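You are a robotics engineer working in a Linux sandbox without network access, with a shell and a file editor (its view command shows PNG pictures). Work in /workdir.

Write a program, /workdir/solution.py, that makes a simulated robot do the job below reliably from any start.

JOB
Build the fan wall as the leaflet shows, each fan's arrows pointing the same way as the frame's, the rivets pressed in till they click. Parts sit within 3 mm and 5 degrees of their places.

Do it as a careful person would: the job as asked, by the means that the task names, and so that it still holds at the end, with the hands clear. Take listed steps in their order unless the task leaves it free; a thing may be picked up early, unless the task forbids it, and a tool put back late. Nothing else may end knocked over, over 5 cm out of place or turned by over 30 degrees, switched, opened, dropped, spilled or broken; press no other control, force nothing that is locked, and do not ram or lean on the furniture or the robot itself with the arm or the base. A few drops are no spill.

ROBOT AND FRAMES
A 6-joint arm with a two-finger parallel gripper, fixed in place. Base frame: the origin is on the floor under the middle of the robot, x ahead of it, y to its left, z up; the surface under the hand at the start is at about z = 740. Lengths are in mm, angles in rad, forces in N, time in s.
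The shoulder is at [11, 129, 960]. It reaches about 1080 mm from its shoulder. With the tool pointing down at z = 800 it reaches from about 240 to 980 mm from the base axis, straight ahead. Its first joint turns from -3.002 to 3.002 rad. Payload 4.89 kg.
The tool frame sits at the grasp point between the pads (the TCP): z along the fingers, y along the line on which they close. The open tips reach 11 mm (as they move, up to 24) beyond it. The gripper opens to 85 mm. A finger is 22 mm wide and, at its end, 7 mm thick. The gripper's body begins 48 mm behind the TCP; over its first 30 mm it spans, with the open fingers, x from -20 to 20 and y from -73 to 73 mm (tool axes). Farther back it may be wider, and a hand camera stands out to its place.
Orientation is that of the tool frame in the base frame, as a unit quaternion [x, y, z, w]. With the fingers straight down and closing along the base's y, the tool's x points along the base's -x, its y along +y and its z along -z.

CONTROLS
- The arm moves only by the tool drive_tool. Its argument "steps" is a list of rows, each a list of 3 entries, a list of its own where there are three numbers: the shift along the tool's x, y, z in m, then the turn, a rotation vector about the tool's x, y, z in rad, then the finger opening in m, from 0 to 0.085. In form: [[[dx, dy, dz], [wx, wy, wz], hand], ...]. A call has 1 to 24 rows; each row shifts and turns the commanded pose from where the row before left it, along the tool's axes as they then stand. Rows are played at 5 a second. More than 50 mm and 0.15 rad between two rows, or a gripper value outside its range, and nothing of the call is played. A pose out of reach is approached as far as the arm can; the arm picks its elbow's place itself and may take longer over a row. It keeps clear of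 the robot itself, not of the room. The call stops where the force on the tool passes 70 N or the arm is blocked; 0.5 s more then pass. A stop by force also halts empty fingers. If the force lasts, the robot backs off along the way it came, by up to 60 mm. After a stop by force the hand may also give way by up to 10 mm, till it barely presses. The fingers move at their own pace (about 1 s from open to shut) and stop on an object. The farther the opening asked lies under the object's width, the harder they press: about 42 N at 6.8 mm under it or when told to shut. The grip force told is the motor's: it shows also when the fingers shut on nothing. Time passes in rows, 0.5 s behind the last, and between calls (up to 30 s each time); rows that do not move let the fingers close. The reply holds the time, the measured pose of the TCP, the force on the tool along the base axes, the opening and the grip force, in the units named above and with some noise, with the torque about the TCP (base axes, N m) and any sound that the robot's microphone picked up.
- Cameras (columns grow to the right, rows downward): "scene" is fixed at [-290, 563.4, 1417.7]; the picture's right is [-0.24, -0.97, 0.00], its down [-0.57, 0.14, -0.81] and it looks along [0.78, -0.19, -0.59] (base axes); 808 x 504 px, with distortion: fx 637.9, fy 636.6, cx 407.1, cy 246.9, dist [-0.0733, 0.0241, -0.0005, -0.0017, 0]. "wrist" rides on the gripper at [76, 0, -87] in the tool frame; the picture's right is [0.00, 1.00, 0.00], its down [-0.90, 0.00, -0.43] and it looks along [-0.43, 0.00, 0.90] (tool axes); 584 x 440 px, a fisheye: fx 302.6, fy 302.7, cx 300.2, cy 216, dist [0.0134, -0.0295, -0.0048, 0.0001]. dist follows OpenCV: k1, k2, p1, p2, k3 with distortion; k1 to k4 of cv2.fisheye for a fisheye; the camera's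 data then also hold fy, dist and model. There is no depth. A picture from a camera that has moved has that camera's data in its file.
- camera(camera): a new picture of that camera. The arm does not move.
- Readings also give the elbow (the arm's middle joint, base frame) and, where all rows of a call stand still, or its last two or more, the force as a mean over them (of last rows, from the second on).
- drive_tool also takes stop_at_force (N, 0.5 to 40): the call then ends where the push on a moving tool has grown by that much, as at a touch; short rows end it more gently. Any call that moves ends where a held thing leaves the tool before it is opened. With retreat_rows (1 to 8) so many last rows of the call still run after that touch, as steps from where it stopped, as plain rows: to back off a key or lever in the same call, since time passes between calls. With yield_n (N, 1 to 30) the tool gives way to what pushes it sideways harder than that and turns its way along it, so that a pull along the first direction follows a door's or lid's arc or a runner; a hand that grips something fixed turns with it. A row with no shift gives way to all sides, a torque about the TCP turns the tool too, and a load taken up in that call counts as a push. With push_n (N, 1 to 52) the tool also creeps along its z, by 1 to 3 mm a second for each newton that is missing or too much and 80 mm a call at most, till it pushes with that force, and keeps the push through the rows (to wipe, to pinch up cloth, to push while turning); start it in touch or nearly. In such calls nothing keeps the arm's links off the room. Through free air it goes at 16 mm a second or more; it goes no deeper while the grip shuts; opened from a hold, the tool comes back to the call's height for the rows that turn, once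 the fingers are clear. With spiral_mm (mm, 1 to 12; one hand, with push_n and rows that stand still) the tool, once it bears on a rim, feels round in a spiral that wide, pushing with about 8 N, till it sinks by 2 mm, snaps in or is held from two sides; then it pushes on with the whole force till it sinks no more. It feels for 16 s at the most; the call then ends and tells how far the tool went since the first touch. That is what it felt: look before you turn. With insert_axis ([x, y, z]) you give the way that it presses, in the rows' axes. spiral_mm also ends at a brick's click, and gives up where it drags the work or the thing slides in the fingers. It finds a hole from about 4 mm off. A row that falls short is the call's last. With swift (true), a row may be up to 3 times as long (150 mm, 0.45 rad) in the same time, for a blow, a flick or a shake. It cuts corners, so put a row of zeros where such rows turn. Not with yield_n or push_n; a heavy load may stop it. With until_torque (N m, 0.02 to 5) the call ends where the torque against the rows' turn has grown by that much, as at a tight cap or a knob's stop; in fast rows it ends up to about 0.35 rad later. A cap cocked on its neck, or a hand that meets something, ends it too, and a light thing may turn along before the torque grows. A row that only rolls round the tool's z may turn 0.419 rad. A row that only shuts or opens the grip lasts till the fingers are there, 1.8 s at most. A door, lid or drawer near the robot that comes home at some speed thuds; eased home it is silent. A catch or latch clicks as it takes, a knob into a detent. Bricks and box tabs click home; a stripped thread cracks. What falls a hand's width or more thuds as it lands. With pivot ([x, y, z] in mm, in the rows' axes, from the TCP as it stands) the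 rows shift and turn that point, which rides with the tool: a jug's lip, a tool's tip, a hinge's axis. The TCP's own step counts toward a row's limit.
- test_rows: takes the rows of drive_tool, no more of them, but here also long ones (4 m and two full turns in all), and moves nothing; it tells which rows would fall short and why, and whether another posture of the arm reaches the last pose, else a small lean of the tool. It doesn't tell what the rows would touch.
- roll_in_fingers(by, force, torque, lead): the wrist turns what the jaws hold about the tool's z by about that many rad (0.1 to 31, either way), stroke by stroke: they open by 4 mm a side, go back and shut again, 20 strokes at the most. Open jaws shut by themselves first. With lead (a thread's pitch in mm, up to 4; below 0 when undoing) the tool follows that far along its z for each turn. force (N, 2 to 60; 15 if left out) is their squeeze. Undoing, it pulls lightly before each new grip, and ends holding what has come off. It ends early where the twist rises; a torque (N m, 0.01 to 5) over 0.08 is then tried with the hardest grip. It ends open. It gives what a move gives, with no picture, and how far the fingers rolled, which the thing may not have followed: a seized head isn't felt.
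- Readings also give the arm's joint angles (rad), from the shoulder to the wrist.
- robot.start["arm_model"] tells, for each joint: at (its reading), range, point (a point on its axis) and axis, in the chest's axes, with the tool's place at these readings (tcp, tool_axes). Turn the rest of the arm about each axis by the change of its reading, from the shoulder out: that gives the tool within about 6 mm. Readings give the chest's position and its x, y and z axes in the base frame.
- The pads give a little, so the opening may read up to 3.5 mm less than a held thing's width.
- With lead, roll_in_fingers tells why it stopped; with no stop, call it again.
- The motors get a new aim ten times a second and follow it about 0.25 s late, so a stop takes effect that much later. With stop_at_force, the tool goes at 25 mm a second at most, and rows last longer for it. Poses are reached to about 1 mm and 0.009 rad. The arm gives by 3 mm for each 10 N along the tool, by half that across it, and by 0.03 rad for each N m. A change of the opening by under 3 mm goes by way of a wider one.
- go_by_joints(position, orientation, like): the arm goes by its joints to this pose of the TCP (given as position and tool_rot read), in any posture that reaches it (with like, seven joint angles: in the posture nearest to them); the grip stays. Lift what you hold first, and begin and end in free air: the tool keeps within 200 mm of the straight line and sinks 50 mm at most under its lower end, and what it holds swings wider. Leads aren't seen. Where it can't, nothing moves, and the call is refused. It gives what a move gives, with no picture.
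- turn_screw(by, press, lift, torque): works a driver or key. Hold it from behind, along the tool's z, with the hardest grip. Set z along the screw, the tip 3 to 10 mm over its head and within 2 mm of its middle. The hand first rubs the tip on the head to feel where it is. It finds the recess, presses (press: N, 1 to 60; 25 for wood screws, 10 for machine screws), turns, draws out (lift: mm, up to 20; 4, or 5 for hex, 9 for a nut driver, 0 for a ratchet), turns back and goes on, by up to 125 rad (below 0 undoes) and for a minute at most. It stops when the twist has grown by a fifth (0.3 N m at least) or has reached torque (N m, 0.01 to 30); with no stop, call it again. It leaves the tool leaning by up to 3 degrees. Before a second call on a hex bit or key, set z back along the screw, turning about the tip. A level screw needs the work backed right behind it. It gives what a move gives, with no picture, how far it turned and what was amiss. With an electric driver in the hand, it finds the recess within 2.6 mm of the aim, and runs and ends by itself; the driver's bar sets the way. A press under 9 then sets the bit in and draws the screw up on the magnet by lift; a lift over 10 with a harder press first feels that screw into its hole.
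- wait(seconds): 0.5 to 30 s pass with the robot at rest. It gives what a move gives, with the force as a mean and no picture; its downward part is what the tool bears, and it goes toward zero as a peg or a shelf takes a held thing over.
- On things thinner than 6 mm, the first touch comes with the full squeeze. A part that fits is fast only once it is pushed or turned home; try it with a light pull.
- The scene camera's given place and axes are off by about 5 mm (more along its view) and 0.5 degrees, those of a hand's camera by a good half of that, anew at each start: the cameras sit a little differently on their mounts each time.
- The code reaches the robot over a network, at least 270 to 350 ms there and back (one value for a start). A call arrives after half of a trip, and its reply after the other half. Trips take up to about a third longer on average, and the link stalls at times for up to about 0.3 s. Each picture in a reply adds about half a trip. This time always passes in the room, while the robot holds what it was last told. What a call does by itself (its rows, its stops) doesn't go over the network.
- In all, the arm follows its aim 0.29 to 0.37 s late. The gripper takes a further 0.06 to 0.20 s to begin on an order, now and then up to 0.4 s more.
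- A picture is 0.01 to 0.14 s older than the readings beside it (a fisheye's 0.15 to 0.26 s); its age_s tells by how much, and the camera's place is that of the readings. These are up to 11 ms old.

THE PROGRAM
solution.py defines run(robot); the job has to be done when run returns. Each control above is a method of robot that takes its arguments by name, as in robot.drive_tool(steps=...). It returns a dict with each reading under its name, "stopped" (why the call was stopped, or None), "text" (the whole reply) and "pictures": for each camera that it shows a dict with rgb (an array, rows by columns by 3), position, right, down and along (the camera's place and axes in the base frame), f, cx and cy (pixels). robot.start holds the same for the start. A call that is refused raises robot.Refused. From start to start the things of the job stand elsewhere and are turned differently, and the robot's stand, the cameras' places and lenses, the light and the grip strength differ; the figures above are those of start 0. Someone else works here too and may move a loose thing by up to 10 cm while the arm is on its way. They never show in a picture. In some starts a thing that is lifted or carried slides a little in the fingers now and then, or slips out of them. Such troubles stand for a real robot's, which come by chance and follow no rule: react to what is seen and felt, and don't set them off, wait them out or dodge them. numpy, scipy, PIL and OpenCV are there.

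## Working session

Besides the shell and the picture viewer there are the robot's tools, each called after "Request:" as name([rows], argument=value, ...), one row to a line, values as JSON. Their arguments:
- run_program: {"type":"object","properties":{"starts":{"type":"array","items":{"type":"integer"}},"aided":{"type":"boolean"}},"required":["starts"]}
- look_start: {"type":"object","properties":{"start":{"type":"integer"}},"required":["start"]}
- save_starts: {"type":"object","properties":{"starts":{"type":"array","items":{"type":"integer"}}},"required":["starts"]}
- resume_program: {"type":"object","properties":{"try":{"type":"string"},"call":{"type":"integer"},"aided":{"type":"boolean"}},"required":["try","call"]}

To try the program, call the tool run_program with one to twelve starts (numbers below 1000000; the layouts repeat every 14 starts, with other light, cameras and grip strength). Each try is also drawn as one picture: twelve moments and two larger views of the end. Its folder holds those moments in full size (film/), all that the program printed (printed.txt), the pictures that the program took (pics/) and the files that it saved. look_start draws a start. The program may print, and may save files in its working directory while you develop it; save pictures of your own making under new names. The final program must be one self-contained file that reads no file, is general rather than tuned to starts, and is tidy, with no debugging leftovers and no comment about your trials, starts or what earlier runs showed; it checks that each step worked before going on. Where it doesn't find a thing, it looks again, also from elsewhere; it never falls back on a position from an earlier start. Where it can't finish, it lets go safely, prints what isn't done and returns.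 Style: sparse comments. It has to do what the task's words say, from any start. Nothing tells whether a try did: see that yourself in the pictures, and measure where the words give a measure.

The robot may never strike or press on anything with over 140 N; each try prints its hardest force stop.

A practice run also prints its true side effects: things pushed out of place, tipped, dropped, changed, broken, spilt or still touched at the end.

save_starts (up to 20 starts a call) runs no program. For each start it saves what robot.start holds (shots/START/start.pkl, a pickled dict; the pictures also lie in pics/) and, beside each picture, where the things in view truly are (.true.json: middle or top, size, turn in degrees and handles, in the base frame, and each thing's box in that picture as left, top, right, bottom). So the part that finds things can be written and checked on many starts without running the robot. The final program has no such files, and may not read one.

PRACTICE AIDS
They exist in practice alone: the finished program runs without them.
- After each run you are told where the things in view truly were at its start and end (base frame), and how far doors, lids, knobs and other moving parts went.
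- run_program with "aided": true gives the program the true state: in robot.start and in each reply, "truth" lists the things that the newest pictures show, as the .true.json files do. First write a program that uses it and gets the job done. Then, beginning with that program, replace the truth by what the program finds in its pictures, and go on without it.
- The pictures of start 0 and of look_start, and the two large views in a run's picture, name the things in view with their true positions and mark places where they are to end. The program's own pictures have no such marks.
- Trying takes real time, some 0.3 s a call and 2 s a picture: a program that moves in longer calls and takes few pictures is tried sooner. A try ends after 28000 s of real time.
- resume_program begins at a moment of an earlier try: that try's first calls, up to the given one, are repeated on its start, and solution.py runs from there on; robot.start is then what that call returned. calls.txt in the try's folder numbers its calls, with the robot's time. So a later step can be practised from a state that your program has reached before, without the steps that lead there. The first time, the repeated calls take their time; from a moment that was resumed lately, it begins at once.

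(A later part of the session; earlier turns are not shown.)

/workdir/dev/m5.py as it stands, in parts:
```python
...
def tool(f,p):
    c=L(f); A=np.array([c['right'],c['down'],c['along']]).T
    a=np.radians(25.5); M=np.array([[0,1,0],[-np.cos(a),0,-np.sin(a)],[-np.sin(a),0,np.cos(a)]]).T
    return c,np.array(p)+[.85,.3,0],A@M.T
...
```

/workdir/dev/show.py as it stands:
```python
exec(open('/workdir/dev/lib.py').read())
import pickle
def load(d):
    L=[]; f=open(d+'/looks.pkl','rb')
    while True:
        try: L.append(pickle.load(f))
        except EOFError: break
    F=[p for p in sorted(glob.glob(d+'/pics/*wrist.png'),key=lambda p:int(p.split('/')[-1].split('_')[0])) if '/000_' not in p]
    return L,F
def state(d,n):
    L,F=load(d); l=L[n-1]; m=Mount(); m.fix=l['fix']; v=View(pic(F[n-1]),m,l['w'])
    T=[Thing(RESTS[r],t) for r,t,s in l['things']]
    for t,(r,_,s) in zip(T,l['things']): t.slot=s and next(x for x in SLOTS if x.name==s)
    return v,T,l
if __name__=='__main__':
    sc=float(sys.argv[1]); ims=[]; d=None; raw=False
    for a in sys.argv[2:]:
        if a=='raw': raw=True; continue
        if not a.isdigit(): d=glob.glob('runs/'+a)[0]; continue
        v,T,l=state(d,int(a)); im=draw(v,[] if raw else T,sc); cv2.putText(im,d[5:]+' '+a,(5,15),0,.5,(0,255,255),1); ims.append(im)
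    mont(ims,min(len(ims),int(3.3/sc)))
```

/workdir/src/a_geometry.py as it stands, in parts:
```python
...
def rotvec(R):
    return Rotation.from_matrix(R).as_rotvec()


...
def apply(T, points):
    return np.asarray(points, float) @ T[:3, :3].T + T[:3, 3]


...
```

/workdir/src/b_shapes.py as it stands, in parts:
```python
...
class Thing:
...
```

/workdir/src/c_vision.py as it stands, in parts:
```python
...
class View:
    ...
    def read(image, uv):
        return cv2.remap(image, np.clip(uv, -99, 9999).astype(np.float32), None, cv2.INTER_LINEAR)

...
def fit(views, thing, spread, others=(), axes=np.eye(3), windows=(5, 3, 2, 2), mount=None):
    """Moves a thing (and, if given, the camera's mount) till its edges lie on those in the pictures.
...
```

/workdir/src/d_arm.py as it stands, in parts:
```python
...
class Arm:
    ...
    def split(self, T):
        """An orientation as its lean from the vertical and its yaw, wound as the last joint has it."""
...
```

```bash
cd /workdir; awk '/== guard 1/{f++} f>=1' runs/013_start4/log.txt | cut -c1-170 | grep -E "==|!!|plan|stock|hold |entry|seated|inspect|holes|press|>>" 
```

```text
== guard 1
  plan guard(5) q0.78 [868.2, 278.2, 794.5] truth[-0.0, -0.1, -0.4] tilt 0 w 5 cost 0.0 z [0.0, 0.0, -1.0] None
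   >> ['heard: thud', 'stopped in row 14: the held thing left the tool; the commanded pose is now the measured one']
!! stopped in row 14: the held thing left the tool; the commanded pose is now the measured one
  stock guard(10) q0.80 [738.9, 269.2, 742.5] truth[-0.7, -0.1, -0.4] tilt 90
== guard 1
  plan guard(5) q0.78 [884.6, 319.9, 794.5] truth[0.7, 0.2, -0.4] tilt 0 w 5 cost 0.0 z [0.0, 0.0, -1.0] None
  hold 1 guard(5) q0.74 [366.1, 478.8, 903.3] truth[0.1, 0.3, 1.7] tilt 0 shift [-1.1, -0.3, 1.3] [-2.5, -4.1, -1.8]
  entry (0, 0) False left 79.4
  entry (1.5, 0) False left 79.3
  entry (-1.5, 0) True left 72.9
  seated, left -1.3 0
  inspect guard(5) q0.89 [406.2, 554.7, 790.0] truth[0.0, 0.3, 2.0] tilt 0 off [-0.5, 0.0, -2.1] 0.005
== guard 2
  plan guard(5) q0.79 [900.9, 361.9, 794.5] truth[0.3, 0.2, -0.5] tilt 0 w 5 cost 1.0 z [0.2, -0.1, -1.0] None
  hold 1 guard(5) q0.71 [454.2, 433.3, 904.2] truth[-0.0, -0.3, 0.8] tilt 0 shift [-0.7, -0.3, 0.4] [-2.6, -0.1, -1.6]
  entry (0, 0) True left 72.4
  seated, left -0.6 0
  inspect guard(5) q0.85 [493.3, 508.8, 788.7] truth[-0.1, 0.2, 3.3] tilt 0 off [-0.1, 0.6, -3.5] 0.010
== guard 3
  plan guard(10) q0.80 [738.9, 269.2, 742.5] truth[-0.7, -0.3, -0.5] tilt 90 w 26 cost 10.0 z [0.4, 0.4, -0.8] None
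  hold 27 guard(10) q0.59 [542.6, 389.9, 906.5] truth[0.6, 1.1, -0.4] tilt 5 shift [-1.7, -0.1, 1.8] [1.2, -137.6, -0.7]
  entry (0, 0) True left 72.2
  seated, left -0.1 0
  inspect guard(5) q0.80 [580.6, 465.4, 791.7] truth[-0.4, -0.3, 0.3] tilt 0 off [0.4, 1.4, -0.7] 0.005
== the top rail
  plan top rail(2) q0.81 [409.7, 390.8, 758.0] truth[-0.6, 0.2, 0.0] tilt 0 w 14 cost 0.0 z [0.0, -0.0, -1.0] None
   >> ['stopped in row 7: the held thing left the tool; the commanded pose is now the measured one']
!! stopped in row 7: the held thing left the tool; the commanded pose is now the measured one
  stock top rail(2) q0.92 [415.1, 398.1, 758.0] truth[0.1, 0.0, -0.0] tilt 0
== the top rail
  plan top rail(2) q0.92 [415.1, 398.1, 758.0] truth[0.1, 0.0, -0.0] tilt 0 w 14 cost 0.0 z [-0.0, 0.0, -1.0] None
  hold 27 top rail(2) q0.64 [505.4, 533.5, 869.6] truth[0.8, -0.5, 2.4] tilt 1 shift [-0.1, -0.3, 1.9] [-0.6, 13.0, 2.1]
  entry (0, 0) True left 1.5
  seated, left -1.8 0
  inspect top rail(2) q0.93 [505.8, 534.1, 843.0] truth[0.4, 0.0, 0.0] tilt 0 off [0.6, -0.3, 0.0] 0.003
== rivet 1
  holes top rail(2) q0.90 [506.1, 533.8, 843.0] truth[0.2, 0.3, 0.0] tilt 0 off [0.5, -0.4, -0.0]
  plan rivet(7) q0.85 [766.8, 22.6, 748.5] truth[-0.5, 0.5, -0.5] tilt 90 w 17 cost 0.0 z [-0.5, 0.4, -0.8] None
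  hold 1 rivet(7) q1.00 [377.2, 599.3, 871.0] truth[0.0, -0.2, 0.0] tilt 0 shift [-0.1, -0.2, 0.0] [1.0, 30.5, -12.1]
  entry (0, 0) True left 3.5
  seated, left 0.5 0
   >> ['heard: snap']
  press 8 left -0.5 True
== rivet 2
  holes top rail(2) q0.91 [506.1, 534.1, 843.0] truth[0.1, 0.1, 0.1] tilt 0 off [-0.2, -0.2, 0.0]
  plan rivet(7) q0.83 [651.9, 277.2, 748.5] truth[0.4, -0.1, -0.5] tilt 90 w 17 cost 0.0 z [-0.2, -0.5, -0.8] None
  hold 1 rivet(7) q0.82 [461.9, 555.7, 870.5] truth[0.3, 0.4, 0.5] tilt 0 shift [-0.4, -0.2, -0.0] [1.3, 37.3, -17.1]
  entry (0, 0) True left 3.2
  seated, left -0.3 0
   >> ['heard: snap']
  press 8 left -1.2 True
== rivet 3
  holes top rail(2) q0.75 [505.8, 533.7, 842.9] truth[0.4, 0.4, 0.1] tilt 0 off [-0.2, 0.5, 0.0]
  plan rivet(7) q0.83 [620.4, 113.3, 748.5] truth[-0.2, -0.2, -0.5] tilt 90 w 17 cost 0.0 z [-0.5, -0.3, -0.8] None
!! the rivet is not where it was
  stock rivet(7) q0.80 [681.6, 100.9, 748.5] truth[-0.3, 0.2, 0.5] tilt 90
== rivet 3
  holes top rail(2) q0.73 [506.5, 533.1, 843.0] truth[-0.3, 1.0, 0.1] tilt 0 off [-0.4, -0.2, 0.0]
  plan rivet(7) q0.67 [920.7, 178.7, 748.5] truth[0.5, -14.6, -0.5] tilt 90 w 17 cost 2.0 z [-0.0, 0.0, -1.0] [844.0, 141.7, 748.5]
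!! the rivet is not where it was
  stock rivet(7) q0.86 [922.0, 164.7, 748.5] truth[-0.7, -0.6, -0.5] tilt 90
== rivet 3
  holes top rail(2) q0.73 [506.4, 533.2, 843.0] truth[-0.0, 0.9, 0.1] tilt 0 off [0.0, 0.0, 0.0]
  plan rivet(7) q0.86 [922.0, 164.7, 748.5] truth[-0.7, -0.6, -0.4] tilt 90 w 17 cost 2.0 z [0.0, 0.0, -1.0] [844.0, 141.7, 748.5]
== rivet 3
  holes top rail(2) q0.74 [506.3, 533.3, 843.0] truth[-0.0, 0.8, 0.1] tilt 0 off [-0.0, 0.0, 0.0]
  plan rivet(7) q0.86 [839.4, 133.7, 748.5] truth[-0.1, 2.4, 0.6] tilt 90 w 17 cost 1.0 z [-0.2, -0.4, -0.9] None
  hold 1 rivet(7) q0.95 [550.7, 510.4, 870.4] truth[0.6, 0.7, -0.3] tilt 1 shift [1.6, -0.1, 0.1] [-0.3, -16.3, 2.9]
  entry (0, 0) True left 2.8
  seated, left 0.1 0
   >> ['heard: snap']
  press 8 left -1.2 True
== rivet 4
  holes top rail(2) q0.76 [506.2, 533.6, 842.9] truth[0.1, 0.5, 0.1] tilt 0 off [0.4, 0.3, -0.0]
  plan rivet(7) q0.80 [681.6, 100.9, 748.5] truth[-0.3, 0.2, 0.6] tilt 90 w 31 cost 2.0 z [0.4, 0.7, -0.6] [814.0, 171.7, 748.5]
== rivet 4
  holes top rail(2) q0.77 [506.0, 533.4, 842.9] truth[0.2, 0.7, 0.1] tilt 0 off [-0.1, -0.2, -0.0]
  plan rivet(7) q0.80 [819.0, 179.5, 748.5] truth[8.3, 5.6, -0.4] tilt 90 w 17 cost 0.0 z [0.3, 0.5, -0.8] None
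!! the rivet is not where it was
  stock rivet(7) q0.92 [827.2, 185.0, 748.5] truth[0.0, 0.1, -0.4] tilt 90
== rivet 4
  holes top rail(2) q0.74 [506.2, 533.3, 842.9] truth[0.1, 0.8, 0.2] tilt 0 off [-0.0, -0.0, -0.0]
  plan rivet(7) q0.92 [827.2, 185.0, 748.5] truth[0.0, 0.1, -0.4] tilt 90 w 17 cost 0.0 z [0.4, 0.5, -0.8] None
  hold 1 rivet(7) q0.90 [637.0, 466.4, 872.1] truth[0.2, -0.4, 0.0] tilt 1 shift [-0.5, -0.1, 0.0] [0.1, 5.7, -0.6]
  entry (0, 0) True left 3.4
  seated, left 0.3 0
   >> ['heard: snap']
  press 8 left -1.2 True
```

```bash
cd /workdir; cat dev/lib.py; cat > dev/holds.py <<'E'
exec(open('/workdir/dev/show.py').read().split("if __name__")[0])
names={'fan':'bay fan','guard':'finger guard','top rail':'top rail','rivet':'push rivet'}
for d in sorted(sum((glob.glob('runs/'+a) for a in sys.argv[1:]),[])):
    L,F=load(d)
    for l in L:
        if l['held'] is None: continue
        v,T,_=state(d,l['n']); p=T[l['held']]; O=[t for t in T if t is not p]; ax=v.tool[:3,:3]
        out=[]
        for sp in ((.2,.2,.2,.002,.002,.002),(2,.3,2,.004,.04,.004)):
            t=Thing(p.rest,p.T); fit([v],t,sp,O,ax,(7,5,3,2,2) if sp[0]>1 else (3,2,2)); out.append(t)
        c=apply(p.T,(0,0,{'rivet':-9.25,'guard':8.5,'top rail':18}.get(p.shape.name,0)))
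        u=min([u for u in l['truth'] if u['name']==names[p.shape.name]] or [None],key=lambda u:u and norm(c-u['centre']))
        print(d[5:],l['n'],p.shape.name,'tight %.2f free %.2f n %d'%(out[0].share,out[1].share,out[1].support),np.round((out[1].T-p.T)[:3,3]@ax,1),round(1000*rotvec(out[1].T[:3,:3]@p.T[:3,:3].T)@ax[:,1]),'| true',u and np.round((u['centre']-c)@ax,1),u and u['tilt'],'%.1f'%np.degrees(np.arccos(min(1,p.T[2,2]))))
E
python dev/holds.py '013_*' '012_start0' 2>&1 | head -60
```

```text
import sys,glob,json,time,cv2,numpy as np
for f in sorted(glob.glob('/workdir/src/[a-e]_*.py')): exec(compile(open(f).read(),f,'exec'))
def pic(path):
    c=json.load(open(path.replace('.png','.json'))); c['rgb']=cv2.imread(path)[:,:,::-1].copy(); return c
def draw(view,things,sc=1.5,others=()):
    im=cv2.resize(np.clip(view.rgb,0,255).astype(np.uint8)[:,:,::-1],None,fx=sc,fy=sc,interpolation=cv2.INTER_CUBIC)
    for t in things:
        P,seen,ac,tr,_=find_edges(view,t,boxes_of([o for o in list(things)+list(others) if o is not t],1.5),2)
        if not len(P): continue
        uv=view.project(P); ok=(abs(((seen-uv)*ac).sum(1))<.9)&(tr>0)
        for u,o in zip(uv,ok): cv2.circle(im,tuple(np.rint(((u+.5)*sc-.5)*8).astype(int).tolist()),6,(0,0,255) if o else (255,0,255),-1,cv2.LINE_AA,3)
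    return im
def mont(ims,cols,out='v/a.png'):
    h=max(i.shape[0] for i in ims); w=max(i.shape[1] for i in ims)
    ims=[cv2.copyMakeBorder(i,0,h-i.shape[0],0,w-i.shape[1],0) for i in ims]
    while len(ims)%cols: ims.append(ims[0]*0)
    cv2.imwrite('/workdir/'+out,np.vstack([np.hstack(ims[i:i+cols]) for i in range(0,len(ims),cols)]))
012_start0 21 fan tight 0.09 free 0.18 n -77 [-0.4 -0.2  4. ] 107 | true [-0.4  0.9 19.7] 1 0.1
012_start0 25 fan tight 0.76 free 0.76 n 56 [-0.  -0.1 -0.5] 3 | true [ 0.3  0.4 -0.5] 0 0.1
012_start0 29 fan tight 0.81 free 0.82 n 67 [-0.3 -0.5  0. ] 0 | true [ 0.3 -1.2  0.4] 0 0.2
012_start0 33 guard tight 0.58 free 0.77 n 17 [-0.3 -0.3  3.5] -6 | true [ 0.1 -0.7  3.8] 0 0.2
012_start0 37 guard tight 0.69 free 0.69 n 13 [-0.3 -0.3  0.1] -4 | true [ 0.4 -0.4  0.5] 0 0.1
013_start1 15 fan tight 0.85 free 0.86 n 69 [-0.5 -0.4  0.4] 5 | true [-1.3  0.5 -0.1] 0 0.1
013_start1 19 fan tight 0.83 free 0.87 n 60 [-0.2 -0.1  0.4] 10 | true [ 0.5 -0.6  0.2] 0 0.3
013_start1 23 fan tight 0.58 free 0.74 n 48 [-0.8 -0.3 -0.5] -40 | true [ 0.8 -0.9  0.9] 0 0.2
013_start3 15 fan tight 0.82 free 0.84 n 64 [-0.6 -0.5  0.4] 6 | true [-0.1 -1.2  0. ] 0 0.1
013_start3 19 fan tight 0.83 free 0.87 n 69 [-0.2 -0.5 -0.1] 2 | true [ 0.6 -0.4 -0.5] 0 0.1
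013_start3 23 fan tight 0.29 free 0.90 n 24 [-1.8 -0.4  1.2] 0 | true [-0.8  1.1  0. ] 0 0.2
013_start4 15 fan tight 0.81 free 0.82 n 64 [-0.2 -0.1  0.2] 6 | true [ 1.2 -0.4 -0.2] 0 0.1
013_start4 19 fan tight 0.84 free 0.86 n 72 [-0.9 -0.3  0.6] 7 | true [-0.6  0.6  0.5] 0 0.2
013_start4 23 fan tight 0.83 free 0.88 n 75 [-0.4 -0.4  0.1] 6 | true [-0.4 -0.2 -0.3] 1 0.4
013_start4 33 guard tight 0.47 free 0.74 n 16 [-1.1 -0.3  1.3] -4 | true [-0.4 -0.9 -0.4] 0 0.2
013_start4 37 guard tight 0.71 free 0.71 n 15 [-0.7 -0.3  0.4] 0 | true [ 0.3 -0.5 -0.3] 0 0.2
013_start4 41 guard tight 0.21 free 0.23 n -21 [ 0.5  0.1 -0.9] 34 | true [-1.5 -0.8  2.5] 5 0.3
013_start4 50 top rail tight 0.59 free 0.64 n 16 [-0.1 -0.3  1.9] 13 | true [ 1.4 -0.6 -0.5] 1 0.4
013_start4 55 rivet tight 1.00 free 0.79 n 16 [-0.7 -0.3  0.6] 16 | true [-0.  -1.2 -0.1] 0 0.4
013_start4 59 rivet tight 0.71 free 0.57 n 4 [-0.4 -0.3 -0.1] 16 | true [-1.1 -0.9  0.2] 0 0.1
013_start4 79 rivet tight 0.43 free 0.95 n 20 [ 0.7 -0.1  1.4] 0 | true [ 1.4 -1.2  1.2] 1 0.2
013_start4 92 rivet tight 0.95 free 0.90 n 17 [-0.7 -0.1  0.3] 2 | true [-0.4 -1.1  0.1] 1 0.0
013_start5 15 fan tight 0.82 free 0.83 n 60 [-0.1 -0.5  0.5] 5 | true [-0.2 -0.1 -0.3] 1 0.4
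013_start5 19 fan tight 0.68 free 0.90 n 64 [-0.8 -0.4  0.8] 11 | true [-0.8 -0.5  0.2] 0 0.2
013_start5 23 fan tight 0.72 free 0.88 n 62 [ 0.6 -0.4  1. ] 31 | true [-0.8 -0.1 -0.5] 0 0.1
013_start5 24 fan tight 0.07 free 0.15 n -57 [ 1.5 -0.1 -2.1] -17 | true [ -7.2   0.3 -10.8] 39 0.6
013_start5 32 fan tight 0.69 free 0.79 n 46 [ 0.8 -0.4  0.4] 31 | true [-0.7  0.1 -0.7] 0 0.3
```

```bash
cd /workdir; python dev/show.py 1.3 013_start5 23 013_start1 23 012_start0 21 013_start4 41; grep -A14 'look 21' runs/012_start0/log.txt | cut -c1-180
```

```text
  look 21 t 204.4 w 38.1
  hold 27 fan(3) q0.91 [432.5, 555.8, 865.2] truth[0.4, -0.2, -0.2] tilt 1 shift [-0.5, -0.0, 19.5] [-1.2, 6.9, -0.4]
  confirm frame(0) q0.78 [499.2, 481.8, 787.4] truth[-0.3, -0.2, -0.4] tilt 0 moved 0.1
    2  at [434.5, 555.7, 929.2] err [-0.6, -0.3, -0.3] [-1.6, 4.9, -4.5] F [0.4, 0.9, -1.7] M [1.0, 0.0, -2.0] w 38.1
    4 {'stop_at_force': 7} at [433.6, 556.5, 917.4] err [-1.6, 0.5, -0.0] [2.6, -1.0, -2.7] F [0.2, 0.5, -3.1] M [4.0, -10.0, 5.0] w 38.1
  entry (0, 0) True left 73.3
    20 {'stop_at_force': 10} at [434.3, 556.4, 844.0] err [-0.9, 0.4, 4.9] [1.4, 1.6, -2.7] F [-1.1, -0.6, -1.9] M [4.0, -2.0, 2.0] w 38.1
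    2 {'stop_at_force': 10} at [434.0, 556.6, 843.7] err [-1.2, 0.5, 4.6] [-0.0, -2.2, -2.7] F [-0.2, 0.3, 0.6] M [-4.0, -11.0, -3.0] w 38.1
  seated, left -0.4 0
    2  at [434.1, 556.5, 844.1] err [-1.1, 0.5, -0.6] [1.4, 1.6, -2.7] F [0.1, -0.7, -1.9] M [1.0, 1.0, 2.0] w 38.1
    2  at [433.8, 555.4, 863.8] err [-1.5, -0.5, -0.9] [1.4, 1.6, -2.7] F [0.2, 1.1, -0.6] M [2.0, -2.0, 2.0] w 54.3
    3  at [434.2, 555.6, 908.9] err [-1.1, -0.3, -0.8] [1.4, 1.6, -2.7] F [0.3, 0.4, 0.4] M [-2.0, 3.0, 1.0] w 54.3
  look 22 t 223.2 w 54.3
  inspect fan(3) q0.90 [433.5, 556.5, 783.0] truth[0.4, -0.9, 1.1] tilt 0 off [-0.8, 0.1, -1.5] 0.005
== fan 2
```

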